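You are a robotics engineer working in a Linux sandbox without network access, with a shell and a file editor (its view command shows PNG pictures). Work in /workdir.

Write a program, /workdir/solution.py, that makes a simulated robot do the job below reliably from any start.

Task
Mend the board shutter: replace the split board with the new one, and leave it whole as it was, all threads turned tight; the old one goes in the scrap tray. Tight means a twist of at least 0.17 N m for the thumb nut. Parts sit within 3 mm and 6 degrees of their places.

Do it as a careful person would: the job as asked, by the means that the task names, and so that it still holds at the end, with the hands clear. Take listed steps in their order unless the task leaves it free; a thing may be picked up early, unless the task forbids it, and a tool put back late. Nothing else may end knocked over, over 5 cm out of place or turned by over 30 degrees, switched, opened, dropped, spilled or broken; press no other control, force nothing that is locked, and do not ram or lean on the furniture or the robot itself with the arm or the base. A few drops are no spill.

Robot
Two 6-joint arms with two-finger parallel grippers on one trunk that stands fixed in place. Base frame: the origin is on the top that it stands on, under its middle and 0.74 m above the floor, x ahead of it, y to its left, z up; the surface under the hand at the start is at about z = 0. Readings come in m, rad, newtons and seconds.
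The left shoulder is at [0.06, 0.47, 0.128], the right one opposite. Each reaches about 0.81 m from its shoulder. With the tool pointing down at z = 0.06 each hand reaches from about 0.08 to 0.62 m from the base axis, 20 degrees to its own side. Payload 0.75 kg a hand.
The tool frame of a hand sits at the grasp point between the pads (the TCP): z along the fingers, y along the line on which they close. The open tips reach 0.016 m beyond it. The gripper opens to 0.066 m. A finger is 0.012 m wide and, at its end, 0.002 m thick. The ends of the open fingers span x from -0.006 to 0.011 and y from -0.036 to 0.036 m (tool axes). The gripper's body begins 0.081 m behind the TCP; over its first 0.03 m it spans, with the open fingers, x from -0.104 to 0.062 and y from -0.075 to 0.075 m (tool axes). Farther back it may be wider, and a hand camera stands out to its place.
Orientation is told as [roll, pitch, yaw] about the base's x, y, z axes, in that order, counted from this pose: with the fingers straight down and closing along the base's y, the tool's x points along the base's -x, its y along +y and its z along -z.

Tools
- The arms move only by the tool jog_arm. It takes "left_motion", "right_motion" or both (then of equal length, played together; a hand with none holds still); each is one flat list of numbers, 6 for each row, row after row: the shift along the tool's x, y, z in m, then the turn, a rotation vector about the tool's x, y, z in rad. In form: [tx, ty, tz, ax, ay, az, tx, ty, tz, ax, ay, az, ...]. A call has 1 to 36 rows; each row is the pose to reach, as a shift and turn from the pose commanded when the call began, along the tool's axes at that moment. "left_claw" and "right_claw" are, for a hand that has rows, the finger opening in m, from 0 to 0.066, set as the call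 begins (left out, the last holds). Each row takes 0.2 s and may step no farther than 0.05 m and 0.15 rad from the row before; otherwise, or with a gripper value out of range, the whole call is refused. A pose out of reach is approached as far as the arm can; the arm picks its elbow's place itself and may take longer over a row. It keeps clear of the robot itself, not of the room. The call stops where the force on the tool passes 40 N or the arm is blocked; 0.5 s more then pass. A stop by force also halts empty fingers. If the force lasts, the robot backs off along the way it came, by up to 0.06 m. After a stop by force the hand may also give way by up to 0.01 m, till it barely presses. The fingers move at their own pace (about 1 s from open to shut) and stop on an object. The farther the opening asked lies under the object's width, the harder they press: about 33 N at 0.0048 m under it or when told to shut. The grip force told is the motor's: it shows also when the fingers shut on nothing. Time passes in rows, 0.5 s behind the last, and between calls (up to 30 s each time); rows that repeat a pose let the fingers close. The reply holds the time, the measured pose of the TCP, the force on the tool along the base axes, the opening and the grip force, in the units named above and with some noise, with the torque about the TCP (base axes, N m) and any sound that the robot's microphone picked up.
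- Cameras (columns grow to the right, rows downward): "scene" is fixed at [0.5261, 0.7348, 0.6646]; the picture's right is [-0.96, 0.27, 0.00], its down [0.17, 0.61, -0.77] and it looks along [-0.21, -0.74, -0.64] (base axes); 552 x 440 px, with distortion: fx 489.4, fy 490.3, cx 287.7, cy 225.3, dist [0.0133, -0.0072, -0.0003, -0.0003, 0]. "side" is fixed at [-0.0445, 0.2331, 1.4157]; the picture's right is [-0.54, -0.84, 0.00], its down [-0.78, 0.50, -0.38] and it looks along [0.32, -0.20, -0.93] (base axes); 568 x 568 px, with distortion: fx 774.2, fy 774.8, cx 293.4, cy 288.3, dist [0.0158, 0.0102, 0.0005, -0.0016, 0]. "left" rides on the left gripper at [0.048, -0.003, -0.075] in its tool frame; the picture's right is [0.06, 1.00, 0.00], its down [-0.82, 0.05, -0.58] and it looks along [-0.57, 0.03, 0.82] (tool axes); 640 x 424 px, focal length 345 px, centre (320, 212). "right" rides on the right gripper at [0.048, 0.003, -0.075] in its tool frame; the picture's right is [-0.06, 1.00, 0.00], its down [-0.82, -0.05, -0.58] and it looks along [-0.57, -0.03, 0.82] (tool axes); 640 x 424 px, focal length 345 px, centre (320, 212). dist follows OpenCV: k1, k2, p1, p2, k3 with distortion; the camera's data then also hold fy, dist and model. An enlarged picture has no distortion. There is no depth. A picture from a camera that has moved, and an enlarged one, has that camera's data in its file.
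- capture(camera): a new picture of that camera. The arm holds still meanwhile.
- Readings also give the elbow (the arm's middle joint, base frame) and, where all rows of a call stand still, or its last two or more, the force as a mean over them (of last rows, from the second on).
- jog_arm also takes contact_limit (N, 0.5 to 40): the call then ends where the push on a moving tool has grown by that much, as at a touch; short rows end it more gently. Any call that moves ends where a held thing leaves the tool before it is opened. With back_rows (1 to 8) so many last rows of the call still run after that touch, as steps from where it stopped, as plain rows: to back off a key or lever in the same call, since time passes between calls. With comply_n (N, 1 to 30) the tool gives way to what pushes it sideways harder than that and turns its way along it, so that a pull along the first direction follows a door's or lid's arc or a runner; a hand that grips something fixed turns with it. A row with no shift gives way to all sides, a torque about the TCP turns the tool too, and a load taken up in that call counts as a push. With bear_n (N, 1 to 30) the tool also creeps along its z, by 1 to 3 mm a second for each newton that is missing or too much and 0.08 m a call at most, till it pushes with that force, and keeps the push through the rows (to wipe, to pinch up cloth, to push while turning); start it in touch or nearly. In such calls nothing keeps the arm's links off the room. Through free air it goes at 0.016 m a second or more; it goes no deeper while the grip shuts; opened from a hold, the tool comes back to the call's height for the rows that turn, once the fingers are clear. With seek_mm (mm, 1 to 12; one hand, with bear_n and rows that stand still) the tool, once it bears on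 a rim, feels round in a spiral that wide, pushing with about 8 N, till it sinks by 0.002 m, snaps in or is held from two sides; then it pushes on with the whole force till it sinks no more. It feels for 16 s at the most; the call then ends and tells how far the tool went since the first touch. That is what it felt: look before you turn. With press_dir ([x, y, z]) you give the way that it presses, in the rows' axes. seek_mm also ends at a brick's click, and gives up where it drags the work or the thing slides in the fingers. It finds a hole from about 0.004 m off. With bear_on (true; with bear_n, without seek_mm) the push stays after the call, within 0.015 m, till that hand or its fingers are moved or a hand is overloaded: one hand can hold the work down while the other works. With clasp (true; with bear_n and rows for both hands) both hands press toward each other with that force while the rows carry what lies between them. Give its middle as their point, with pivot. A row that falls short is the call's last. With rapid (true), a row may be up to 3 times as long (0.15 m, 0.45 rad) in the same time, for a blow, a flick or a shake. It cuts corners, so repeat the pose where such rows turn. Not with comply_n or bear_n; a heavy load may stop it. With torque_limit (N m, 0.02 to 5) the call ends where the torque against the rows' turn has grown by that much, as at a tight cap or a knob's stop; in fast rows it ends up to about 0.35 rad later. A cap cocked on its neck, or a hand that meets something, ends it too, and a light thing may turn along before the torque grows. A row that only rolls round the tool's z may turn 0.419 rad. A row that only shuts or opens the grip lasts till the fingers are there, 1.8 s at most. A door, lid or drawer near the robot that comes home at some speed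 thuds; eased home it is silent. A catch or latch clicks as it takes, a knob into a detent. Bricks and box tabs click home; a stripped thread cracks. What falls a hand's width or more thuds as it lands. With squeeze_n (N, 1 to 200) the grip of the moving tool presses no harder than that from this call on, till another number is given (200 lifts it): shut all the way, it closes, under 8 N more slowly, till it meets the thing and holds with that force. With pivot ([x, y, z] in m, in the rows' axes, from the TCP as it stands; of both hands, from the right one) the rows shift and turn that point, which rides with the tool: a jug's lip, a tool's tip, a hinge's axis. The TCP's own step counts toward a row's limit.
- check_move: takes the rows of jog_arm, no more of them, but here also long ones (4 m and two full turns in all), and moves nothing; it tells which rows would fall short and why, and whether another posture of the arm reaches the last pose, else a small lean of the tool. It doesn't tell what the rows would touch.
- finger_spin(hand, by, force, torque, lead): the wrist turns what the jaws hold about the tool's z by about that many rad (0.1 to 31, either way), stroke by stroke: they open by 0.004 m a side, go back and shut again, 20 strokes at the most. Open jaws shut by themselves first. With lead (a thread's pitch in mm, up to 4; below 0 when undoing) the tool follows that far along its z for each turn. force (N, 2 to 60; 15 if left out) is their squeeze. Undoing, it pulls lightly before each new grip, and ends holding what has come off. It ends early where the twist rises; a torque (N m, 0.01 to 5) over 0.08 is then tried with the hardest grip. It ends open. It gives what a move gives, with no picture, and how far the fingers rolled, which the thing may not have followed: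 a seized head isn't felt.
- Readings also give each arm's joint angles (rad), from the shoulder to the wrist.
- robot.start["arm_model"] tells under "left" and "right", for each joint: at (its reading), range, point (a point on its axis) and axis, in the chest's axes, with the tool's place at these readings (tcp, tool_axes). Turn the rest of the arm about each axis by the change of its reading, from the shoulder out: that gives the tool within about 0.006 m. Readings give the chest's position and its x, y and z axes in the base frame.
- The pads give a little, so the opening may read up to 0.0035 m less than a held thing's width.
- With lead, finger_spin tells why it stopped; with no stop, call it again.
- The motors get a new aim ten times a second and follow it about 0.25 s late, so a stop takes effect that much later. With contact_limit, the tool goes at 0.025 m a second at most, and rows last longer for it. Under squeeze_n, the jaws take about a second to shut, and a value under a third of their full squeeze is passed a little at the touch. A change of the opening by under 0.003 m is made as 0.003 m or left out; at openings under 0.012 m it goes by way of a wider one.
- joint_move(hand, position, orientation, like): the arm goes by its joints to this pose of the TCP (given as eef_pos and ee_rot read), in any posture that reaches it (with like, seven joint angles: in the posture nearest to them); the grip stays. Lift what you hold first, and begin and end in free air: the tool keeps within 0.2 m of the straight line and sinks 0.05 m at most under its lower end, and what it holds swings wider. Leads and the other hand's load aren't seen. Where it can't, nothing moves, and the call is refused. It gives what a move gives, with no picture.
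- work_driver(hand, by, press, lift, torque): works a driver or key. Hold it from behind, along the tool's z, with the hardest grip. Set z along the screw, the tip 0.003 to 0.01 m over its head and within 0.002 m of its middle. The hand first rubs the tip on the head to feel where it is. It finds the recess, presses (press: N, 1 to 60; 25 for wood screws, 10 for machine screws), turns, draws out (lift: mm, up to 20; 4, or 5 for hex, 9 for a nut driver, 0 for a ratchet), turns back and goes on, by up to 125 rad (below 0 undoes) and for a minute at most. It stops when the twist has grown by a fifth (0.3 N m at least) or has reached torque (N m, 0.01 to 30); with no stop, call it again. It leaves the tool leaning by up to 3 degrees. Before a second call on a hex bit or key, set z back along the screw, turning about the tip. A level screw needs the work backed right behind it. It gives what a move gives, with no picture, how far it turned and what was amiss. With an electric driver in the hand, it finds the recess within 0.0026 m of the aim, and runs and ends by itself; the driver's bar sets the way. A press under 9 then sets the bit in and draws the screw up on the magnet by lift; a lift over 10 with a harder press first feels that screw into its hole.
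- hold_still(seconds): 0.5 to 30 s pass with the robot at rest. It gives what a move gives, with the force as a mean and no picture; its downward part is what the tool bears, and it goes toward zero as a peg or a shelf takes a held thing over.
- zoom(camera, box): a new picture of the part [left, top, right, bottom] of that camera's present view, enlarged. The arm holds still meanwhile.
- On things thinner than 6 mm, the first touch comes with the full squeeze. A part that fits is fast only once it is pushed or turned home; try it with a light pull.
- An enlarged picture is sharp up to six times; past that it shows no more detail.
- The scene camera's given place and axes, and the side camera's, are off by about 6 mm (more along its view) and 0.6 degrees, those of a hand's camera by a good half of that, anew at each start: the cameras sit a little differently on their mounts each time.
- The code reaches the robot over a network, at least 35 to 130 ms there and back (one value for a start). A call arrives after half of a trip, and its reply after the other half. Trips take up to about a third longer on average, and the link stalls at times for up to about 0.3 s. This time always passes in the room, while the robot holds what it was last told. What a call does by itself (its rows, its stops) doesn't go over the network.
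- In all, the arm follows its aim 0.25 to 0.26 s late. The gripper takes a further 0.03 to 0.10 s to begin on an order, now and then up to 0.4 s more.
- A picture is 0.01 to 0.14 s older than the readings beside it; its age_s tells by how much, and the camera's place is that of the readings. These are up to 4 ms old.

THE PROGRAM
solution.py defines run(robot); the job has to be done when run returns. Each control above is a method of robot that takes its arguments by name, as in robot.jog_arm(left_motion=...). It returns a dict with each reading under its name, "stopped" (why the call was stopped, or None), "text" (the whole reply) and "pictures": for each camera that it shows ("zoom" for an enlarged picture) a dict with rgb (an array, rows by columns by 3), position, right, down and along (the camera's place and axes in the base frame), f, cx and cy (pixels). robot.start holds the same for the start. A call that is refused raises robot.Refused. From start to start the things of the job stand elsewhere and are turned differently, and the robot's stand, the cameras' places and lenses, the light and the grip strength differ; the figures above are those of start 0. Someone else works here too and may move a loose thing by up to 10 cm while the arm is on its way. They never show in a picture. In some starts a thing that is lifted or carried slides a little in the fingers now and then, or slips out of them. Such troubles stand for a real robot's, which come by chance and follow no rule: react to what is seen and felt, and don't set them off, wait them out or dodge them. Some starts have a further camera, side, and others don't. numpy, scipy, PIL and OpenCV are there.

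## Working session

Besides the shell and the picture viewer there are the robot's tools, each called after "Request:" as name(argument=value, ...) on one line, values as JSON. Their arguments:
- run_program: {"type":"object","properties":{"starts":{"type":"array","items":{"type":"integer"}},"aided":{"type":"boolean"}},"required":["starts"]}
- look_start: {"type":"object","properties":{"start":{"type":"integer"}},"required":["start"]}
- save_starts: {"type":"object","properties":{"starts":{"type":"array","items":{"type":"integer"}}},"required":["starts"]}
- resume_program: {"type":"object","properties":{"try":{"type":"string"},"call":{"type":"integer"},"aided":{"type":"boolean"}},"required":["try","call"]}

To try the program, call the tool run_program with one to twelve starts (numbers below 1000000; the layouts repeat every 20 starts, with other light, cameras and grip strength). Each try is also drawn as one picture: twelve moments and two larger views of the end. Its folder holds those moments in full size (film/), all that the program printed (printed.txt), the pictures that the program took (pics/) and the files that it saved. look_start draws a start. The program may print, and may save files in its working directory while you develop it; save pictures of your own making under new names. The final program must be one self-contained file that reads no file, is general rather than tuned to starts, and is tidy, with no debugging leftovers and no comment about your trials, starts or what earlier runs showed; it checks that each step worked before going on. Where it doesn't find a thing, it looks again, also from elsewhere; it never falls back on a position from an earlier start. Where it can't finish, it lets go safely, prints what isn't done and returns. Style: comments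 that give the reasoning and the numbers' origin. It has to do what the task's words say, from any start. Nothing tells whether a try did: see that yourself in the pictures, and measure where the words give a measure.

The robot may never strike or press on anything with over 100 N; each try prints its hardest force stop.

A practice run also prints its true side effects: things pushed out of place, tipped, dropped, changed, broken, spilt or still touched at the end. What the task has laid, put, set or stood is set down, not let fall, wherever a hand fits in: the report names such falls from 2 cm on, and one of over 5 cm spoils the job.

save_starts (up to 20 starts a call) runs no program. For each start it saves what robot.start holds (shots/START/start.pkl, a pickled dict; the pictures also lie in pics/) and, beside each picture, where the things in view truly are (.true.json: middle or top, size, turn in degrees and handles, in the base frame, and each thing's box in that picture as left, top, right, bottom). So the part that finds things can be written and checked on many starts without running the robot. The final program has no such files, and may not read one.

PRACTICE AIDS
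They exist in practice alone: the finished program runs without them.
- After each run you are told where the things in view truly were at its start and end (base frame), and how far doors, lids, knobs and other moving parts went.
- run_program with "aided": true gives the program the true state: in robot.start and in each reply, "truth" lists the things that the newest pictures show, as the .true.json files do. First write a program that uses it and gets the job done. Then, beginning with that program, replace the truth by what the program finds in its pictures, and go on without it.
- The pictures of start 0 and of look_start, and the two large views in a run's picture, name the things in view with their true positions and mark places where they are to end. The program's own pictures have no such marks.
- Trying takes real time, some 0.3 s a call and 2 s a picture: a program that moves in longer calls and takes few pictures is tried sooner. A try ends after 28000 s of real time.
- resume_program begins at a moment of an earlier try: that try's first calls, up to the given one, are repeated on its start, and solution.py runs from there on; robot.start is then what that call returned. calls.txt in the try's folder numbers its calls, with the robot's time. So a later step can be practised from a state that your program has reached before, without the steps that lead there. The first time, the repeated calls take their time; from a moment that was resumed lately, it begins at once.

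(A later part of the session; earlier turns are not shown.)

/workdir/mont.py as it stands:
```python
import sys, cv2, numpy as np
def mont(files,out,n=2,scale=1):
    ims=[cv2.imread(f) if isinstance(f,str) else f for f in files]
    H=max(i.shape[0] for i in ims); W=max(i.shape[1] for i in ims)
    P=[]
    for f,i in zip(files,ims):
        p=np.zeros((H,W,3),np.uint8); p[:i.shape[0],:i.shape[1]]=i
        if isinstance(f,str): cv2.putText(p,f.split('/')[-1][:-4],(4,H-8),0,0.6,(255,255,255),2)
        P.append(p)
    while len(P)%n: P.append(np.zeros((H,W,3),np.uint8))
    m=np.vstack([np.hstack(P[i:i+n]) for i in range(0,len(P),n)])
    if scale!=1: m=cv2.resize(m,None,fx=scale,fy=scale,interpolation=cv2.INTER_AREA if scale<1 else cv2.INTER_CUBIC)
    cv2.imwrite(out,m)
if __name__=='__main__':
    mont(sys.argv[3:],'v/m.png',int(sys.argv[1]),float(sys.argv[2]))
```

```bash
cd /workdir; ls runs/003_start0; cut -c1-130 runs/003_start0/printed.txt | head -78; grep -n "" runs/003_start0/printed.txt | sed -n '80,112p' | cut -c1-130
```

```text
calls.txt
film
film.png
log.pkl
pics
printed.txt
solution.py
1  t 2.4 p [0.2498 0.3288 0.2503] err [-0.2 -1.2  0.3] rot [-0.012, -0.002, 0.0] F [1.8, -1.3, 1.4] T [-0.03, -0.08, 0.02] gap 0.0
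2  t 3.7 p [ 0.2017 -0.1589  0.2571] err [ 1.7  1.1 -2.9] rot [-0.005, -0.003, 0.007] F [1.2, 2.3, 1.0] T [-0.04, 0.03, 0.04] gap 
4  t 5.1 p [ 0.2013 -0.0583  0.2584] err [ 1.3 -3.3 -1.6] rot [-0.007, -0.005, 0.004] F [-1.1, -4.2, -3.0] T [0.05, 0.04, 0.07] ga
6  t 6.3 p [ 0.202  -0.0543  0.1762] err [ 2.   0.7 -3.8] rot [-0.014, -0.003, 0.005] F [1.1, 3.9, 1.3] T [0.0, -0.02, 0.05] gap 0
8  t 7.8 p [ 0.2014 -0.1561  0.1485] err [ 1.4  3.9 -1.5] rot [-0.009, -0.003, 0.0] F [1.2, 3.2, 0.7] T [-0.06, -0.01, -0.01] gap 
10  t 8.8 p [ 0.2306 -0.1577  0.1047] err [1.6 2.3 4.7] rot [0.007, -0.009, 0.0] F [0.8, 1.5, 1.6] T [-0.05, 0.01, -0.04] gap 0.06
12  t 9.8 p [ 0.2587 -0.1613  0.1002] err [-1.3 -1.3  0.2] rot [-0.002, -0.004, 0.0] F [-2.1, -2.3, -1.4] T [-0.02, -0.01, -0.01] 
14  t 10.8 p [ 0.2314 -0.1588  0.0978] err [ 2.4  1.2 -2.2] rot [-0.007, 0.0, 0.0] F [1.9, 2.3, 0.4] T [-0.07, 0.0, 0.04] gap 0.06
16  t 11.8 p [ 0.2298 -0.1322  0.0992] err [ 0.8 -2.2 -0.8] rot [-0.003, -0.001, -0.002] F [-1.0, -3.0, -0.9] T [0.04, 0.0, 0.01] 
18  t 12.8 p [ 0.2284 -0.1561  0.0983] err [-0.6  3.9 -1.7] rot [-0.007, 0.0, 0.0] F [0.5, 2.7, 0.7] T [-0.02, 0.01, -0.01] gap 0.
20  t 13.8 p [ 0.2302 -0.1869  0.0988] err [ 1.2  3.1 -1.2] rot [-0.005, 0.0, 0.0] F [0.4, 1.8, 0.1] T [-0.05, 0.0, -0.04] gap 0.0
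22  t 14.8 p [ 0.23   -0.1639  0.1   ] err [ 1.  -3.9  0. ] rot [-0.002, -0.002, -0.002] F [-0.7, -3.1, -0.4] T [0.03, -0.03, 0.02
24  t 16.0 p [ 0.2292 -0.1626  0.0998] err [ 0.2 -2.6 -0.2] rot [-0.002, 0.0, 0.292] F [-1.1, -1.7, -0.5] T [-0.03, -0.03, 0.02] g
26  t 17.2 p [ 0.2297 -0.1618  0.1   ] err [ 0.7 -1.8  0. ] rot [0.002, -0.002, 0.005] F [0.3, -2.0, -0.1] T [-0.07, 0.03, 0.09] g
28  t 18.5 p [ 0.2295 -0.1623  0.0996] err [ 0.5 -2.3 -0.4] rot [-0.002, -0.001, -0.297] F [-0.4, -1.6, 0.6] T [0.02, 0.04, 0.02] 
30  t 19.7 p [ 0.2288 -0.1619  0.0999] err [-0.2 -1.9 -0.1] rot [-0.003, 0.0, -0.005] F [-0.3, -0.7, -0.1] T [-0.01, -0.07, 0.0] g
32  t 20.7 p [ 0.2271 -0.1614  0.1   ] err [-1.9 -1.4  0. ] rot [0.0, 0.19, 0.003] F [-1.2, -2.0, 0.2] T [0.01, -0.06, -0.02] gap 
34  t 21.8 p [ 0.2309 -0.1592  0.0986] err [ 1.9  0.8 -1.4] rot [-0.002, 0.005, -0.004] F [1.2, 3.9, -0.5] T [0.01, 0.03, 0.03] ga
36  t 22.8 p [ 0.2307 -0.1592  0.0983] err [ 1.7  0.8 -1.7] rot [-0.005, -0.194, 0.002] F [0.5, 3.5, -0.6] T [-0.02, 0.04, 0.05] g
38  t 23.9 p [ 0.2267 -0.1618  0.1002] err [-2.3 -1.8  0.2] rot [-0.004, -0.007, -0.002] F [-1.4, -2.6, -0.9] T [0.02, -0.04, -0.0
40  t 24.9 p [ 0.229  -0.1584  0.0989] err [ 0.   1.6 -1.1] rot [0.185, -0.004, 0.002] F [0.6, 4.0, -0.9] T [0.01, 0.02, -0.02] ga
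42  t 25.9 p [ 0.2293 -0.1625  0.0995] err [ 0.3 -2.5 -0.5] rot [0.002, -0.003, 0.0] F [-1.1, -2.7, -0.3] T [-0.01, 0.0, -0.01] ga
44  t 26.9 p [ 0.2298 -0.1623  0.0998] err [ 0.8 -2.3 -0.2] rot [-0.196, 0.0, -0.002] F [-2.2, -1.8, 0.1] T [0.04, 0.02, 0.03] gap
46  t 28.0 p [ 0.2298 -0.158   0.0982] err [ 0.8  2.  -1.8] rot [-0.01, -0.005, -0.003] F [1.6, 2.1, 0.5] T [-0.06, 0.01, -0.02] g
48  t 29.6 p [ 0.3679 -0.162   0.1013] err [-3.1 -2.   1.3] rot [-0.002, 0.0, -0.002] F [-2.1, -3.1, -0.1] T [0.03, -0.03, -0.02] 
50  t 33.0 p [ 0.3692 -0.1595  0.1002] err [-1.8  0.5  0.2] rot [0.005, 0.0, 1.565] F [-1.9, -2.8, -1.0] T [-0.04, -0.04, -0.03] g
52  t 34.2 p [ 0.3027 -0.1586  0.1162] err [ 2.7  1.4 -3.8] rot [0.005, 0.005, 1.571] F [2.0, 2.6, -0.4] T [-0.01, 0.0, 0.03] gap 
54  t 35.6 p [ 0.2994 -0.0581  0.1   ] err [-0.6 -3.1  0. ] rot [0.0, 0.005, 1.571] F [-1.6, -3.3, -0.2] T [0.01, 0.02, 0.05] gap 
56  t 37.0 p [ 0.3013 -0.0557  0.1923] err [ 1.3 -0.7 -7.7] rot [0.007, 0.02, 1.567] F [-1.3, -2.3, -2.0] T [0.01, 0.02, 0.02] gap
58  t 40.5 p [ 0.3017 -0.0546  0.1943] err [ 1.7  0.4 -5.7] rot [-0.012, 0.003, 0.005] F [1.4, 2.0, 0.5] T [-0.03, 0.03, 0.05] gap
60  t 43.9 p [ 0.3012 -0.0539  0.1233] err [1.2 1.1 3.3] rot [0.005, 0.003, -1.562] F [1.1, 1.0, 1.4] T [-0.05, 0.02, 0.02] gap 0.
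62  t 47.3 p [ 0.3    -0.0562  0.1203] err [ 0.  -1.2  0.3] rot [-0.007, 0.0, -0.011] F [-0.9, -2.2, -0.1] T [-0.03, 0.02, -0.04] 
64  t 48.9 p [ 0.2332 -0.1583  0.0988] err [ 4.2  1.7 -1.2] rot [-0.005, -0.002, 0.0] F [0.7, 2.6, -0.4] T [0.0, -0.01, 0.02] gap 
65 ax0 1 t 49.6 p [ 0.2328 -0.1594  0.0992] err [ 2.8  0.6 -0.8] rot [-0.005, -0.002, 0.0] F [2.1, 1.0, 0.7] T [0.0, 0.03, 0.02] g
66 ax0 1 t 50.4 p [ 0.2327 -0.1594  0.0992] err [ 1.7  0.6 -0.8] rot [-0.005, -0.002, 0.0] F [0.4, 2.4, 0.5] T [-0.01, 0.04, -0.01
67 ax0 1 t 51.1 p [ 0.2327 -0.1595  0.0992] err [ 0.7  0.5 -0.8] rot [-0.005, -0.002, 0.0] F [0.5, 0.0, -0.6] T [0.01, 0.01, -0.03
68 ax0 1 t 51.9 p [ 0.2327 -0.1595  0.0993] err [-0.3  0.5 -0.7] rot [-0.005, -0.002, 0.0] F [0.6, 0.3, 0.4] T [-0.05, 0.0, -0.04]
69 ax0 1 t 52.6 p [ 0.2327 -0.1595  0.0993] err [-1.3  0.5 -0.7] rot [-0.005, -0.002, 0.004] F [0.4, 0.9, -0.1] T [0.0, 0.03, -0.0
70 ax0 -1 t 53.4 p [ 0.2328 -0.1595  0.0993] err [-0.2  0.5 -0.7] rot [-0.005, -0.002, 0.004] F [-0.3, 0.9, -1.0] T [-0.03, 0.03, 
71 ax0 -1 t 54.1 p [ 0.233  -0.1591  0.0993] err [ 1.   0.9 -0.7] rot [-0.002, -0.004, 0.003] F [1.0, 1.4, -0.2] T [-0.05, 0.03, -
72 ax0 -1 t 54.9 p [ 0.233  -0.1591  0.0993] err [ 2.   0.9 -0.7] rot [-0.002, -0.004, 0.003] F [1.1, 2.4, -0.7] T [-0.01, 0.02, 0
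73 ax0 -1 t 55.6 p [ 0.2321 -0.16    0.0981] err [ 2.1  0.  -1.9] rot [-0.005, -0.002, 0.002] F [2.1, 3.3, -0.3] T [0.0, 0.03, 0.0
74 ax0 -1 t 56.4 p [ 0.2316 -0.1601  0.0976] err [ 2.6 -0.1 -2.4] rot [-0.005, -0.002, 0.0] F [2.6, 1.5, -0.9] T [-0.04, 0.02, 0.0
75 ax0 -1 t 57.2 p [ 0.2315 -0.1601  0.0976] err [ 3.5 -0.1 -2.4] rot [-0.005, -0.002, 0.0] F [1.7, 2.6, 0.5] T [-0.02, 0.06, 0.0]
76 ax0 -1 t 58.0 p [ 0.2296 -0.1598  0.0972] err [ 2.6  0.2 -2.8] rot [-0.005, -0.002, 0.0] F [2.7, 2.7, 0.4] T [0.0, 0.01, -0.04]
77 ax1 1 t 58.8 p [ 0.2296 -0.1598  0.0972] err [ 2.6 -0.8 -2.8] rot [-0.005, -0.002, 0.0] F [0.7, 1.7, -0.9] T [0.0, 0.06, 0.02] 
78 ax1 1 t 59.5 p [ 0.2293 -0.1598  0.0973] err [ 2.3 -1.8 -2.7] rot [-0.005, 0.0, 0.0] F [-0.2, -0.1, 0.3] T [0.01, -0.02, 0.06] 
79 ax1 1 t 60.3 p [ 0.2278 -0.1594  0.0975] err [ 0.8 -2.4 -2.5] rot [-0.007, 0.0, 0.0] F [0.1, -0.7, -1.2] T [0.07, 0.02, 0.02] g
80 ax1 1 t 61.0 p [ 0.2278 -0.1593  0.0976] err [ 0.8 -3.3 -2.4] rot [-0.007, 0.0, 0.0] F [0.7, -1.9, -0.8] T [0.03, -0.03, 0.01] 
81 ax1 1 t 61.8 p [ 0.2282 -0.1583  0.0986] err [ 1.2 -3.3 -1.4] rot [-0.005, -0.002, 0.0] F [-0.5, -2.2, -0.5] T [0.04, 0.01, 0.0
82 ax1 -1 t 62.5 p [ 0.2282 -0.158   0.0987] err [ 1.2 -2.  -1.3] rot [-0.003, -0.002, 0.0] F [0.2, -0.4, -0.2] T [-0.01, 0.02, 0.
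83 ax1 -1 t 63.3 p [ 0.2282 -0.158   0.0987] err [ 1.2 -1.  -1.3] rot [-0.003, -0.002, 0.0] F [-0.1, -0.4, 0.5] T [-0.02, 0.02, 0.
84 ax1 -1 t 64.0 p [ 0.2283 -0.1579  0.0987] err [ 1.3  0.1 -1.3] rot [-0.003, -0.002, 0.0] F [1.3, 0.4, -0.2] T [-0.05, 0.03, -0.
85 ax1 -1 t 64.8 p [ 0.2283 -0.1578  0.0987] err [ 1.3  1.2 -1.3] rot [-0.003, -0.004, 0.0] F [0.7, 1.9, 0.1] T [-0.02, 0.02, 0.0]
86 ax1 -1 t 65.5 p [ 0.228  -0.1585  0.0977] err [ 1.   1.5 -2.3] rot [-0.003, -0.002, 0.002] F [1.2, 2.7, 0.0] T [-0.03, 0.02, 0.
87 ax1 -1 t 66.4 p [ 0.2276 -0.1593  0.0973] err [ 0.6  1.7 -2.7] rot [-0.005, -0.002, 0.002] F [1.4, 3.1, 0.6] T [-0.02, 0.04, -0
88 ax1 -1 t 67.2 p [ 0.2275 -0.1596  0.0979] err [ 0.5  2.4 -2.1] rot [-0.005, -0.002, 0.002] F [2.3, 3.6, -0.6] T [0.01, 0.05, -0
89 ax2 1 t 67.9 p [ 0.2274 -0.1598  0.0984] err [ 0.4  2.2 -2.6] rot [-0.003, -0.002, 0.002] F [2.0, 3.4, 0.5] T [0.04, -0.01, -0.
90 ax2 1 t 68.7 p [ 0.2274 -0.1601  0.0988] err [ 0.4  1.9 -3.2] rot [-0.003, -0.002, 0.002] F [1.4, 3.0, -0.2] T [-0.01, -0.03, 0
91 ax2 1 t 69.4 p [ 0.2268 -0.1609  0.0993] err [-0.2  1.1 -3.7] rot [-0.007, 0.0, 0.001] F [1.2, 1.9, -0.7] T [0.01, 0.01, -0.04]
92 ax2 1 t 70.2 p [ 0.2267 -0.1611  0.0998] err [-0.3  0.9 -4.2] rot [-0.007, -0.002, 0.001] F [-0.2, 2.8, -0.9] T [0.04, 0.0, -0.
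93 ax2 1 t 70.9 p [ 0.2265 -0.1618  0.1011] err [-0.5  0.2 -3.9] rot [-0.007, 0.0, 0.001] F [1.6, 2.0, -0.9] T [0.07, 0.02, -0.01]
94 ax2 -1 t 71.7 p [ 0.2265 -0.1618  0.1011] err [-0.5  0.2 -2.9] rot [-0.007, 0.0, 0.001] F [0.5, 0.9, -0.5] T [-0.01, -0.01, -0.
95 ax2 -1 t 72.4 p [ 0.2267 -0.1615  0.1012] err [-0.3  0.5 -1.8] rot [-0.005, -0.002, 0.002] F [0.9, 1.9, -0.5] T [-0.02, 0.04, -
96 ax2 -1 t 73.2 p [ 0.2267 -0.1615  0.1012] err [-0.3  0.5 -0.8] rot [-0.005, -0.002, 0.002] F [0.6, 1.3, 1.3] T [-0.04, 0.02, -0
97 ax2 -1 t 73.9 p [ 0.2273 -0.1606  0.101 ] err [0.3 1.4 0. ] rot [0.0, -0.005, 0.002] F [0.9, 0.8, 1.1] T [-0.04, 0.04, -0.03] g
98 ax2 -1 t 74.7 p [ 0.2276 -0.1601  0.1009] err [0.6 1.9 0.9] rot [0.002, -0.005, 0.002] F [0.4, 1.6, 0.4] T [-0.06, 0.03, -0.02]
99 ax2 -1 t 75.4 p [ 0.2275 -0.1601  0.1003] err [0.5 1.9 1.3] rot [0.004, -0.007, 0.002] F [-0.4, 1.7, 0.3] T [-0.02, 0.04, -0.03
100 ax2 -1 t 76.2 p [ 0.2275 -0.1601  0.0999] err [0.5 1.9 1.9] rot [0.005, -0.007, 0.002] F [1.8, 1.6, -0.2] T [-0.02, 0.04, 0.0]
101 still t 77.7 p [ 0.2276 -0.1604  0.0998] err [0.6 1.6 1.8] rot [0.005, -0.007, 0.002] F [0.6, 0.4, 0.3] T [0.0, 0.05, 0.04] ga
102 still t 79.3 p [ 0.2275 -0.1606  0.0996] err [0.5 1.4 1.6] rot [0.004, -0.007, 0.002] F [0.4, 1.6, 0.5] T [-0.02, 0.01, -0.02]
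103 still t 80.8 p [ 0.2275 -0.1607  0.0994] err [0.5 1.3 1.4] rot [0.004, -0.007, 0.002] F [1.1, 1.1, 0.9] T [-0.05, 0.0, -0.02] 
104 still t 82.4 p [ 0.2274 -0.1609  0.0993] err [0.4 1.1 1.3] rot [0.004, -0.007, 0.002] F [0.8, 1.4, 1.1] T [-0.06, 0.0, -0.01] 
105  t 84.5 p [ 0.2268 -0.1607  0.0987] err [-0.2  1.3  0.7] rot [0.004, -0.004, 0.004] F [0.8, 1.7, 0.5] T [0.0, -0.03, 0.01] gap
107  t 86.5 p [ 0.2274 -0.1612  0.0982] err [0.4 0.8 0.2] rot [0.004, -0.007, 0.004] F [0.4, 1.9, 0.1] T [-0.02, 0.02, -0.03] gap 
109  t 88.5 p [ 0.2269 -0.1611  0.0982] err [-0.1  0.9  0.2] rot [0.005, -0.005, 0.005] F [-0.6, 0.6, 0.1] T [0.01, -0.03, -0.02] 
111  t 90.8 p [ 0.2263 -0.1624  0.0981] err [-0.7 -0.4  0.1] rot [-0.002, -0.001, 0.001] F [-0.4, -0.7, -0.3] T [0.0, -0.02, -0.02
113  t 93.3 p [ 0.2265 -0.1626  0.0981] err [-0.5 -0.6  0.1] rot [-0.002, -0.001, 0.003] F [-0.1, -0.3, -1.0] T [-0.01, -0.06, -0.
80:116  t 98.3 p [0.2002 0.0533 0.2597] err [ 0.2  3.3 -0.3] rot [0.0, -0.004, -0.002] F [-1.3, 3.6, -2.3] T [-0.05, 0.02, -0.06] 
81:118  t 99.6 p [ 0.2016 -0.0152  0.2616] err [ 1.6 39.8  1.6] rot [0.0, -0.005, -0.002] F [-0.1, 3.1, -0.6] T [-0.02, 0.04, -0.0
82:120  t 100.9 p [ 0.2025 -0.0168  0.1721] err [ 2.5 38.2 -7.9] rot [0.017, 0.0, -0.002] F [1.1, -6.1, 1.2] T [0.02, -0.02, -0.03
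83:122  t 102.3 p [0.2003 0.0849 0.1462] err [ 0.3 34.9 -3.8] rot [0.009, -0.002, -0.002] F [0.4, -3.4, -0.4] T [0.03, 0.01, 0.04]
84:124  t 103.3 p [0.23   0.0866 0.1044] err [ 1.  36.6  4.4] rot [-0.01, -0.009, 0.0] F [-0.3, -0.5, 2.3] T [0.01, -0.01, 0.01] g
85:126  t 104.3 p [0.2582 0.0897 0.1012] err [-1.8 39.7  1.2] rot [-0.002, -0.004, 0.0] F [-1.4, 2.4, -0.3] T [-0.01, -0.05, 0.04]
86:128  t 105.3 p [0.2311 0.0877 0.096 ] err [ 2.1 37.7 -4. ] rot [0.009, 0.0, -0.002] F [1.9, -2.8, -0.7] T [0.05, 0.02, -0.04] g
87:130  t 106.1 p [0.2285 0.1151 0.098 ] err [-0.5 35.1 -2. ] rot [0.005, 0.0, 0.0] F [1.2, -2.3, 0.6] T [0.02, 0.03, 0.06] gap 0.
88:132  t 106.9 p [0.231  0.0921 0.1028] err [ 2.  42.1  2.8] rot [-0.002, -0.005, 0.0] F [-2.1, 2.7, -0.3] T [0.02, -0.04, -0.03]
89:134  t 107.9 p [0.2314 0.0613 0.1028] err [ 2.4 41.3  2.8] rot [-0.002, -0.003, 0.0] F [-1.3, 3.1, 0.1] T [-0.02, -0.01, -0.03]
90:136  t 108.9 p [0.2286 0.0853 0.0962] err [-0.4 35.3 -3.8] rot [0.009, 0.0, 0.0] F [0.7, -2.7, -0.9] T [0.04, -0.01, 0.03] gap 
91:138  t 110.3 p [0.229  0.0857 0.0957] err [ 0.  35.7 -4.3] rot [0.005, -0.004, 0.284] F [0.7, -3.3, -0.4] T [-0.04, -0.01, -0.0
92:140  t 111.5 p [0.2286 0.0875 0.0955] err [-0.4 37.5 -4.5] rot [0.005, -0.002, 0.004] F [0.8, -3.3, 0.3] T [0.03, 0.03, 0.04] g
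93:142  t 112.9 p [0.2284 0.0884 0.0956] err [-0.6 38.4 -4.4] rot [0.008, 0.0, -0.297] F [0.2, -2.6, -0.7] T [-0.01, -0.01, 0.03] 
94:144  t 114.1 p [0.229  0.0888 0.0957] err [ 0.  38.8 -4.3] rot [0.01, -0.003, -0.005] F [1.5, -2.0, -0.7] T [0.02, 0.07, -0.01]
95:146  t 115.1 p [0.2286 0.0904 0.1016] err [-0.4 40.4  1.6] rot [0.002, 0.189, -0.002] F [-1.7, 2.8, -0.7] T [0.01, -0.05, 0.05]
96:148  t 116.2 p [0.231  0.0878 0.0966] err [ 2.  37.8 -3.4] rot [0.005, 0.002, 0.0] F [2.3, -3.5, -1.1] T [0.0, 0.0, -0.01] gap 
97:150  t 117.2 p [0.2302 0.0875 0.097 ] err [ 1.2 37.5 -3. ] rot [0.007, -0.197, 0.002] F [1.4, -3.0, -0.8] T [0.01, 0.03, -0.05]
98:152  t 118.2 p [0.2278 0.0898 0.1015] err [-1.2 39.8  1.5] rot [-0.002, -0.01, -0.002] F [-0.6, 2.8, -1.1] T [0.0, 0.01, 0.02] 
99:154  t 119.2 p [0.2304 0.0908 0.1014] err [ 1.4 40.8  1.4] rot [0.194, -0.002, 0.003] F [-1.7, 3.4, -0.1] T [0.02, 0.01, -0.01]
100:156  t 120.3 p [0.2291 0.0869 0.0963] err [ 0.1 36.9 -3.7] rot [0.01, -0.009, 0.0] F [1.3, -3.6, -0.6] T [0.04, 0.0, 0.03] gap
101:158  t 121.3 p [0.2289 0.0878 0.0973] err [-0.1 37.8 -2.7] rot [-0.19, -0.007, 0.002] F [1.6, -2.8, -1.1] T [-0.01, 0.02, 0.04
102:160  t 122.3 p [0.2299 0.0905 0.1014] err [ 0.9 40.5  1.4] rot [-0.007, -0.007, 0.0] F [-1.4, 1.7, -0.3] T [-0.02, 0.01, -0.05
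103:162  t 123.9 p [0.3697 0.0898 0.102 ] err [-1.3 39.8  2. ] rot [-0.002, -0.007, 0.0] F [-1.4, 3.5, 0.5] T [0.04, -0.01, 0.06] 
104:164  t 127.5 p [0.3694 0.0889 0.1015] err [-1.6 38.9  1.5] rot [-0.004, 0.002, -1.564] F [-0.6, 1.8, 0.4] T [-0.02, 0.07, 0.04
105:166  t 128.7 p [0.3025 0.0881 0.117 ] err [ 2.5 38.1 -3. ] rot [-0.004, 0.007, -1.574] F [1.8, -2.8, 0.1] T [0.0, 0.03, 0.0] g
106:168  t 130.1 p [ 0.3015 -0.0141  0.1022] err [ 1.5 40.9  2.2] rot [0.004, 0.001, -1.573] F [-1.3, 4.4, -1.1] T [0.02, 0.02, -0
107:170  t 131.5 p [ 0.3    -0.0145  0.2021] err [ 0.  40.5  2.1] rot [0.005, -0.001, -1.569] F [-0.3, 2.2, -0.1] T [0.0, -0.02, -
108:172  t 134.9 p [ 0.3001 -0.015   0.2016] err [ 0.1 40.   1.6] rot [0.002, -0.007, -0.003] F [-0.9, 0.9, -0.1] T [0.0, 0.01, -0
109:174  t 138.3 p [ 0.3008 -0.0175  0.111 ] err [ 0.8 37.5 -9. ] rot [0.004, -0.017, 1.567] F [2.1, -3.4, 0.0] T [-0.03, 0.01, -0
110:176  t 141.8 p [ 0.2999 -0.0165  0.1131] err [-0.1 38.5 -6.9] rot [0.018, 0.005, 0.005] F [-0.8, 2.4, -1.3] T [-0.05, -0.03, 0
111:178  t 143.4 p [0.2341 0.0874 0.0971] err [ 5.1 37.4 -2.9] rot [0.009, 0.002, 0.0] F [0.8, -2.6, 0.6] T [0.01, 0.03, -0.03] ga
112:179 ax0 1 t 144.1 p [0.233  0.0886 0.0973] err [ 3.  38.6 -2.7] rot [0.009, 0.0, 0.002] F [1.9, -3.2, 0.6] T [0.02, 0.03, 0.0]
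```

```bash
cd /workdir; cat > /tmp/a.py <<'E'
import pickle, cv2, numpy as np
from mont import mont
log=pickle.load(open('runs/003_start6/log.pkl','rb'))
caps=[(i,e) for i,e in enumerate(log) if e[0]=='capture']
print(len(caps))
idx=[0,1,4,23,24,26,27,29,32,33,34,35]
mont([caps[i][1][2]['pictures'][caps[i][1][1]['camera']]['rgb'][:,:,::-1] for i in idx],'v/m.png',3,1)
E
PYTHONPATH=. python3 /tmp/a.py
```

```text
Traceback (most recent call last):
  File "/tmp/a.py", line 1, in <module>
    import pickle, cv2, numpy as np
ModuleNotFoundError: No module named 'cv2'
```

View /workdir/v/m.png

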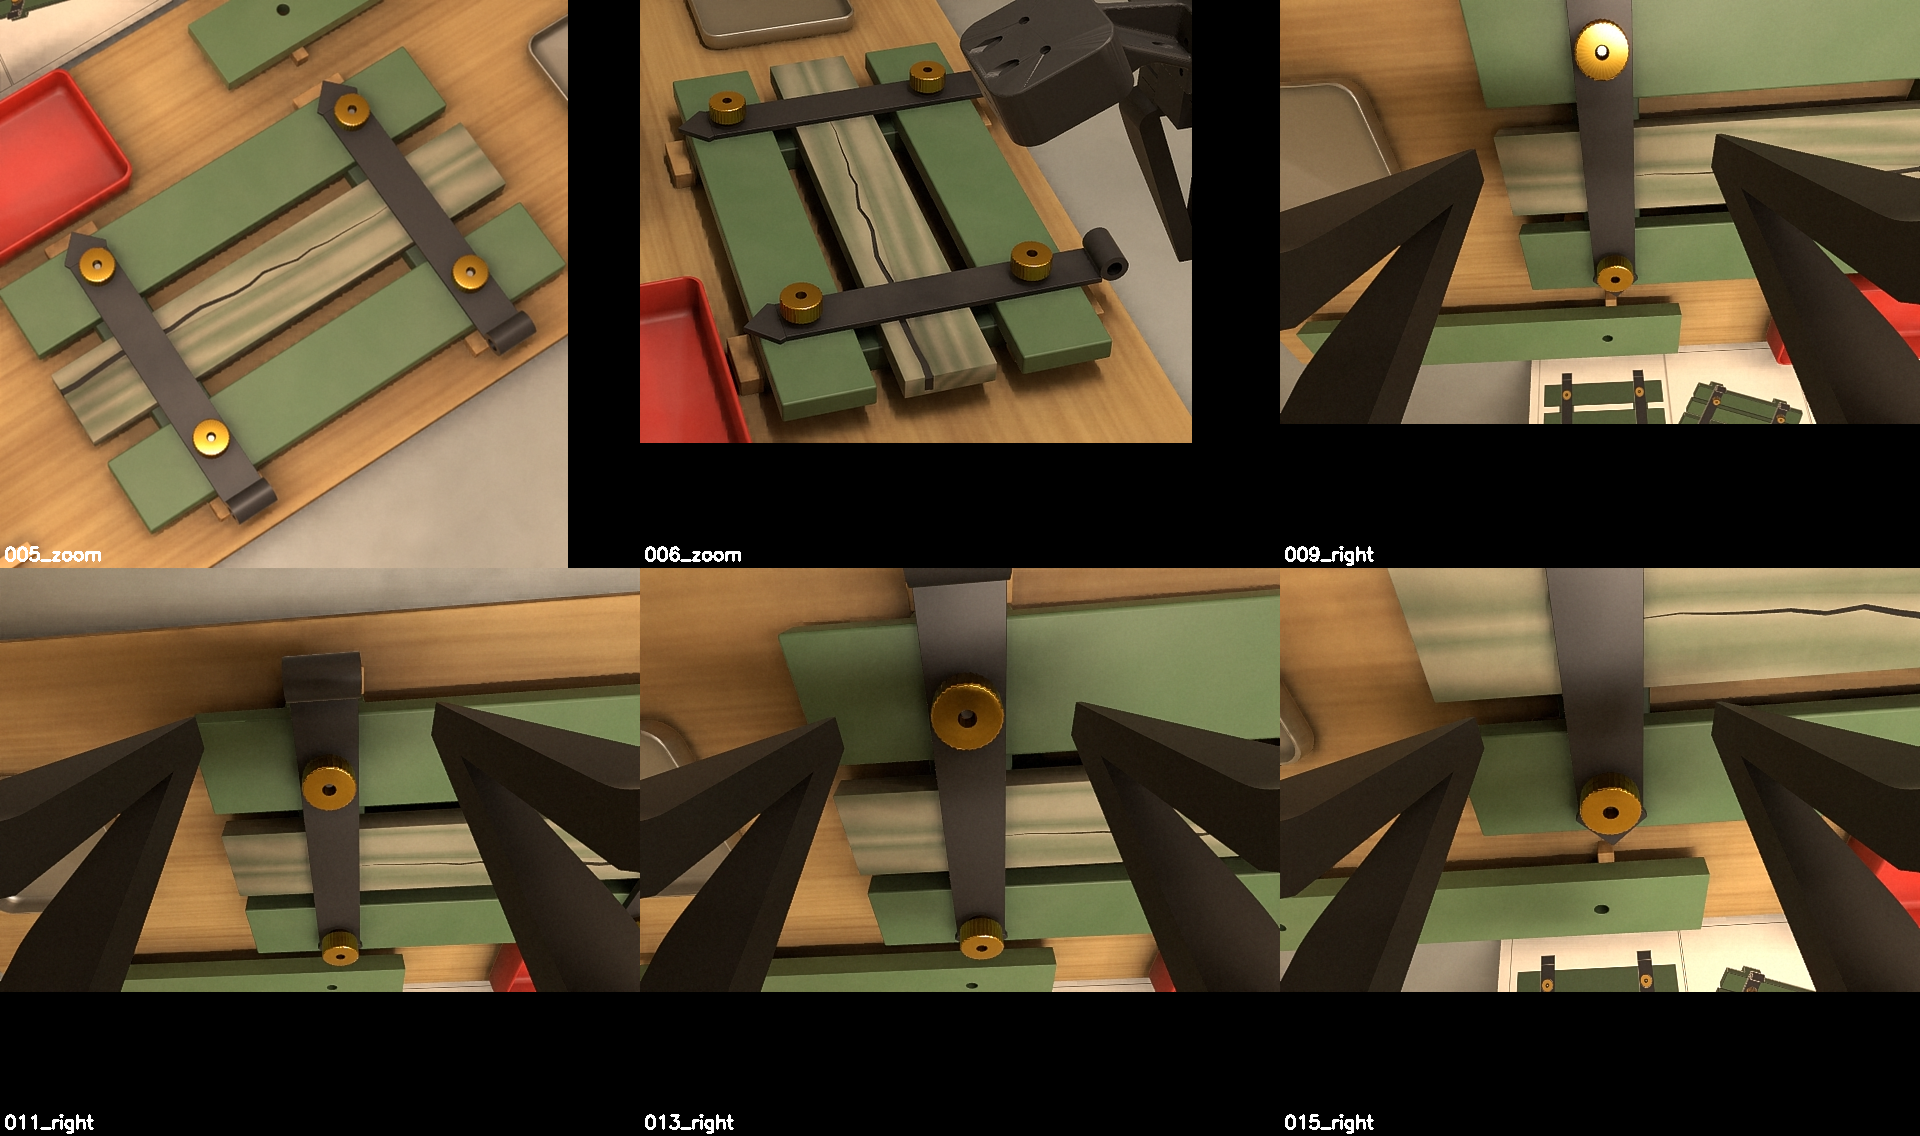

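```bash
cd /workdir; echo $PYTHONPATH; python3 - < /tmp/a.py
```

```text
72
```

View /workdir/v/m.png

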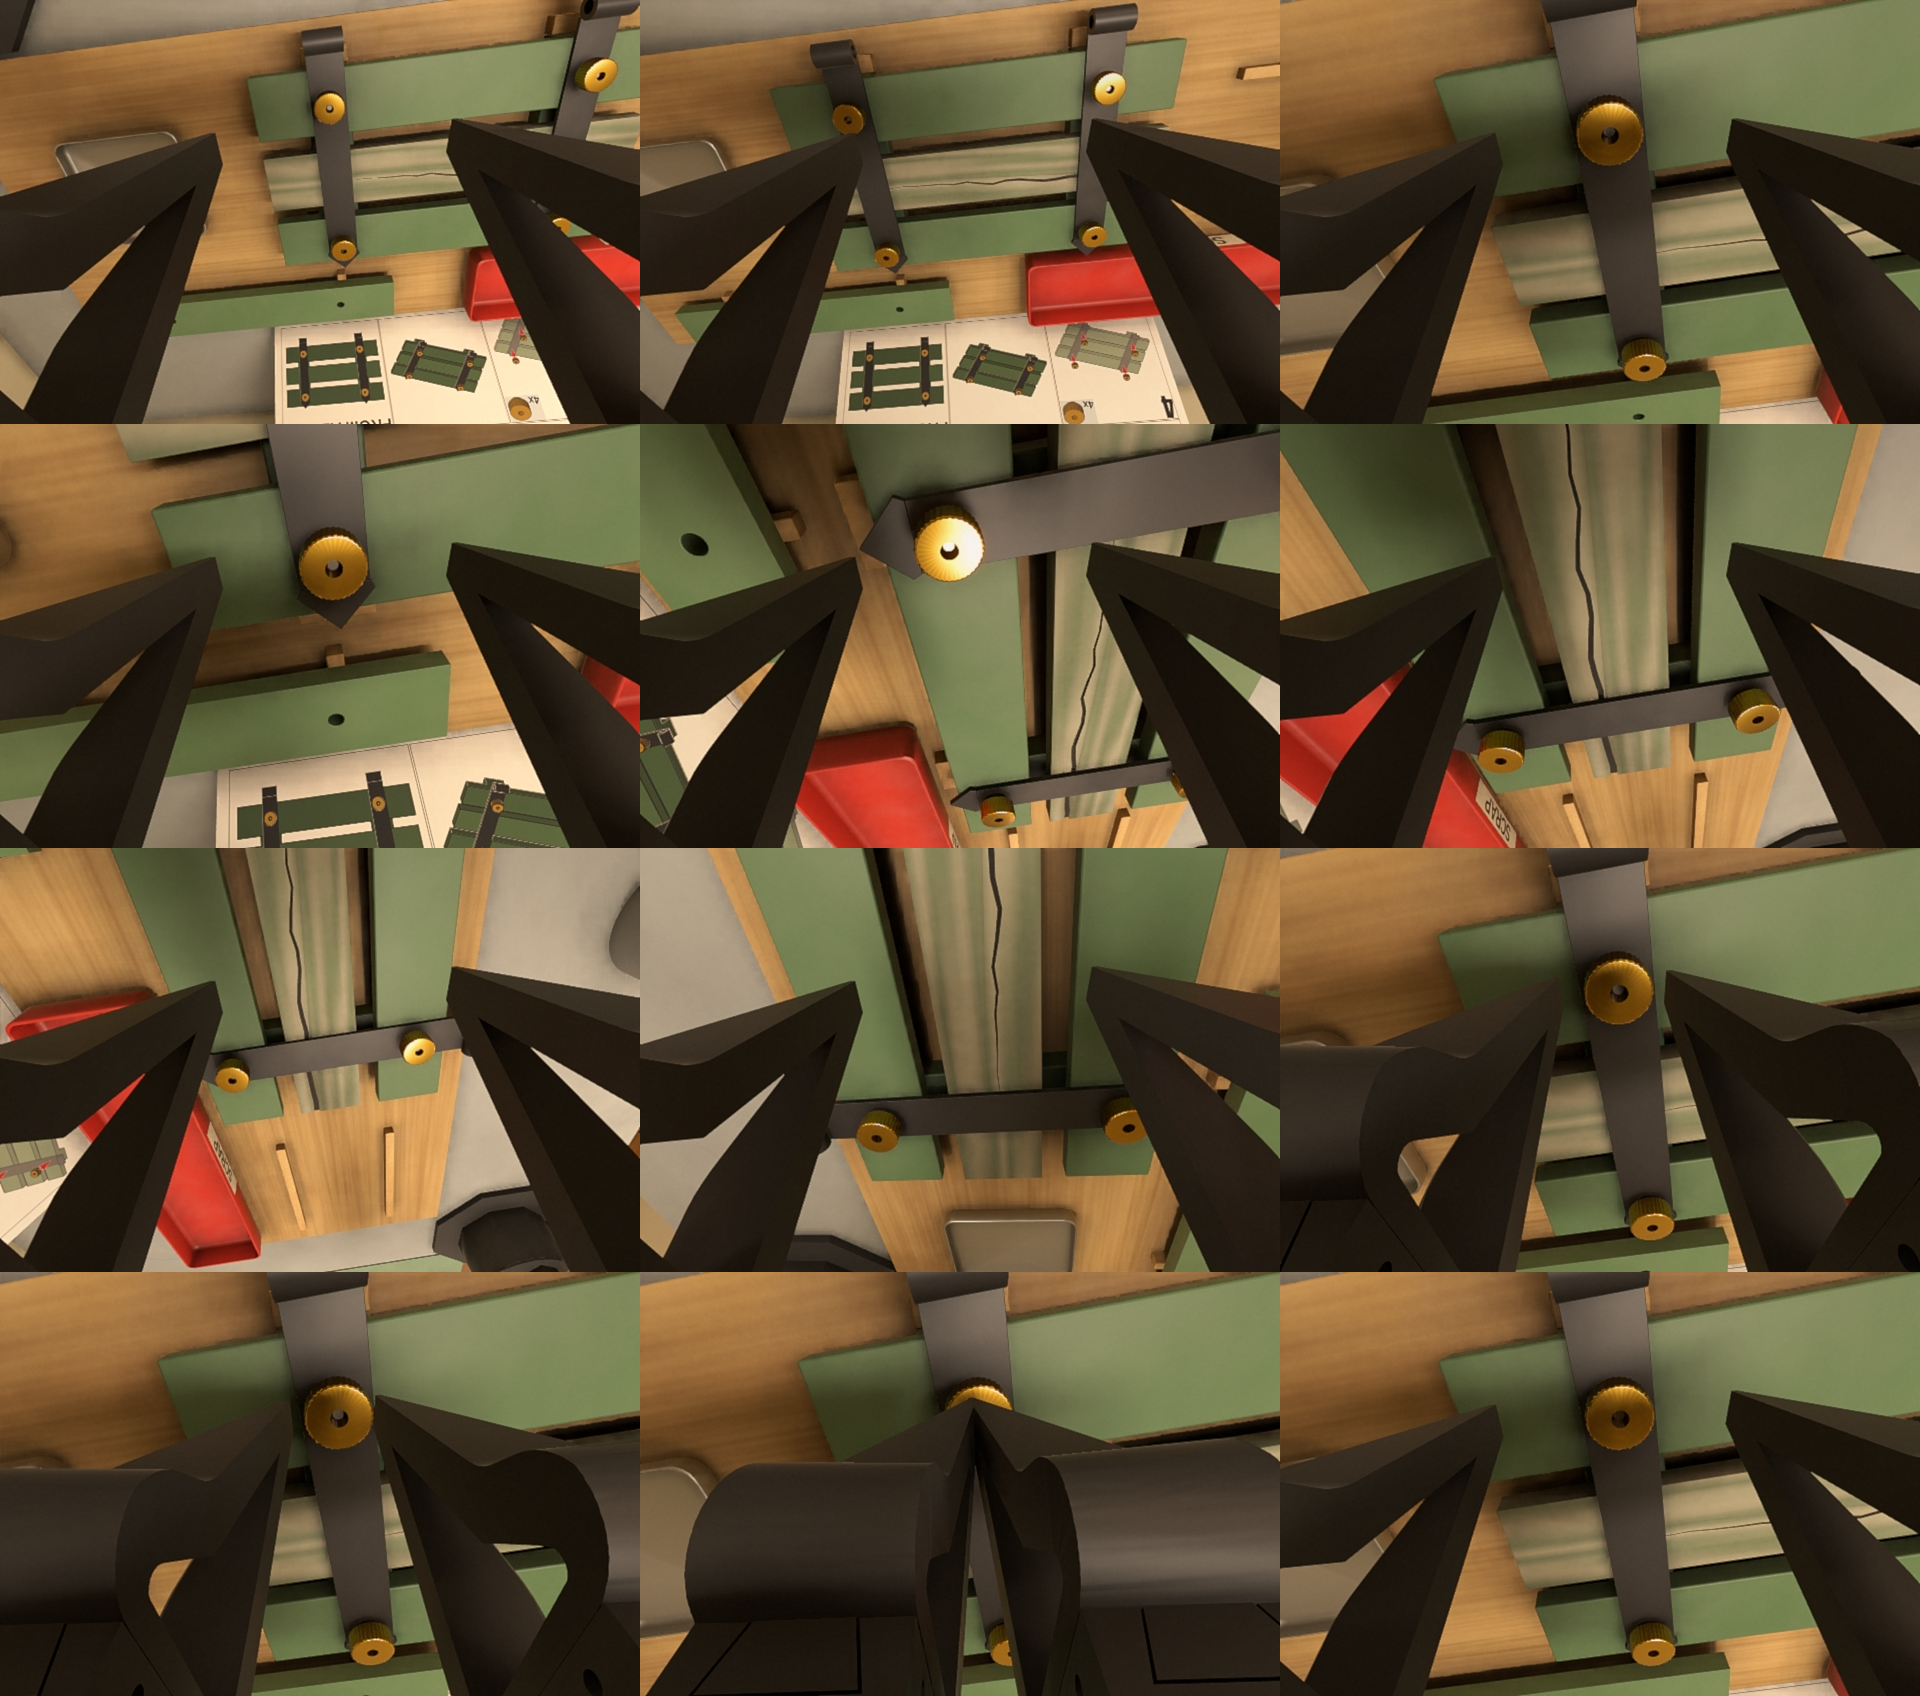

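```bash
cd /workdir; cat > /tmp/a.py <<'E'
import pickle, cv2, numpy as np
from mont import mont
log=pickle.load(open('runs/003_start0/log.pkl','rb'))
caps=[e for i,e in enumerate(log) if e[0]=='capture']
def im(i): return caps[i][2]['pictures'][caps[i][1]['camera']]['rgb']
a=im(4)
out=[cv2.resize(a[40:260,120:450,::-1],None,fx=3,fy=3,interpolation=cv2.INTER_CUBIC)]
a=im(32)
g=(np.clip((a/255.)**0.5*1.3,0,1)*255).astype(np.uint8)
out.append(cv2.resize(g[:,:,::-1],None,fx=1.5,fy=1.5))
for i in (4,26):
    a=cv2.GaussianBlur(im(i).astype(np.float32),(0,0),1)+4
    gr=(a[...,1]-a[...,0])/(a[...,1]+a[...,0])
    gb=(a[...,1]-a[...,2])/(a[...,1]+a[...,2])
    out.append(cv2.applyColorMap(np.clip(gr*500+128,0,255).astype(np.uint8),cv2.COLORMAP_JET))
    out[-1]=cv2.resize(out[-1],None,fx=1.5,fy=1.5)
mont(out,'v/m.png',2,1)
E
python3 - < /tmp/a.py
```

```text
(no output)
```

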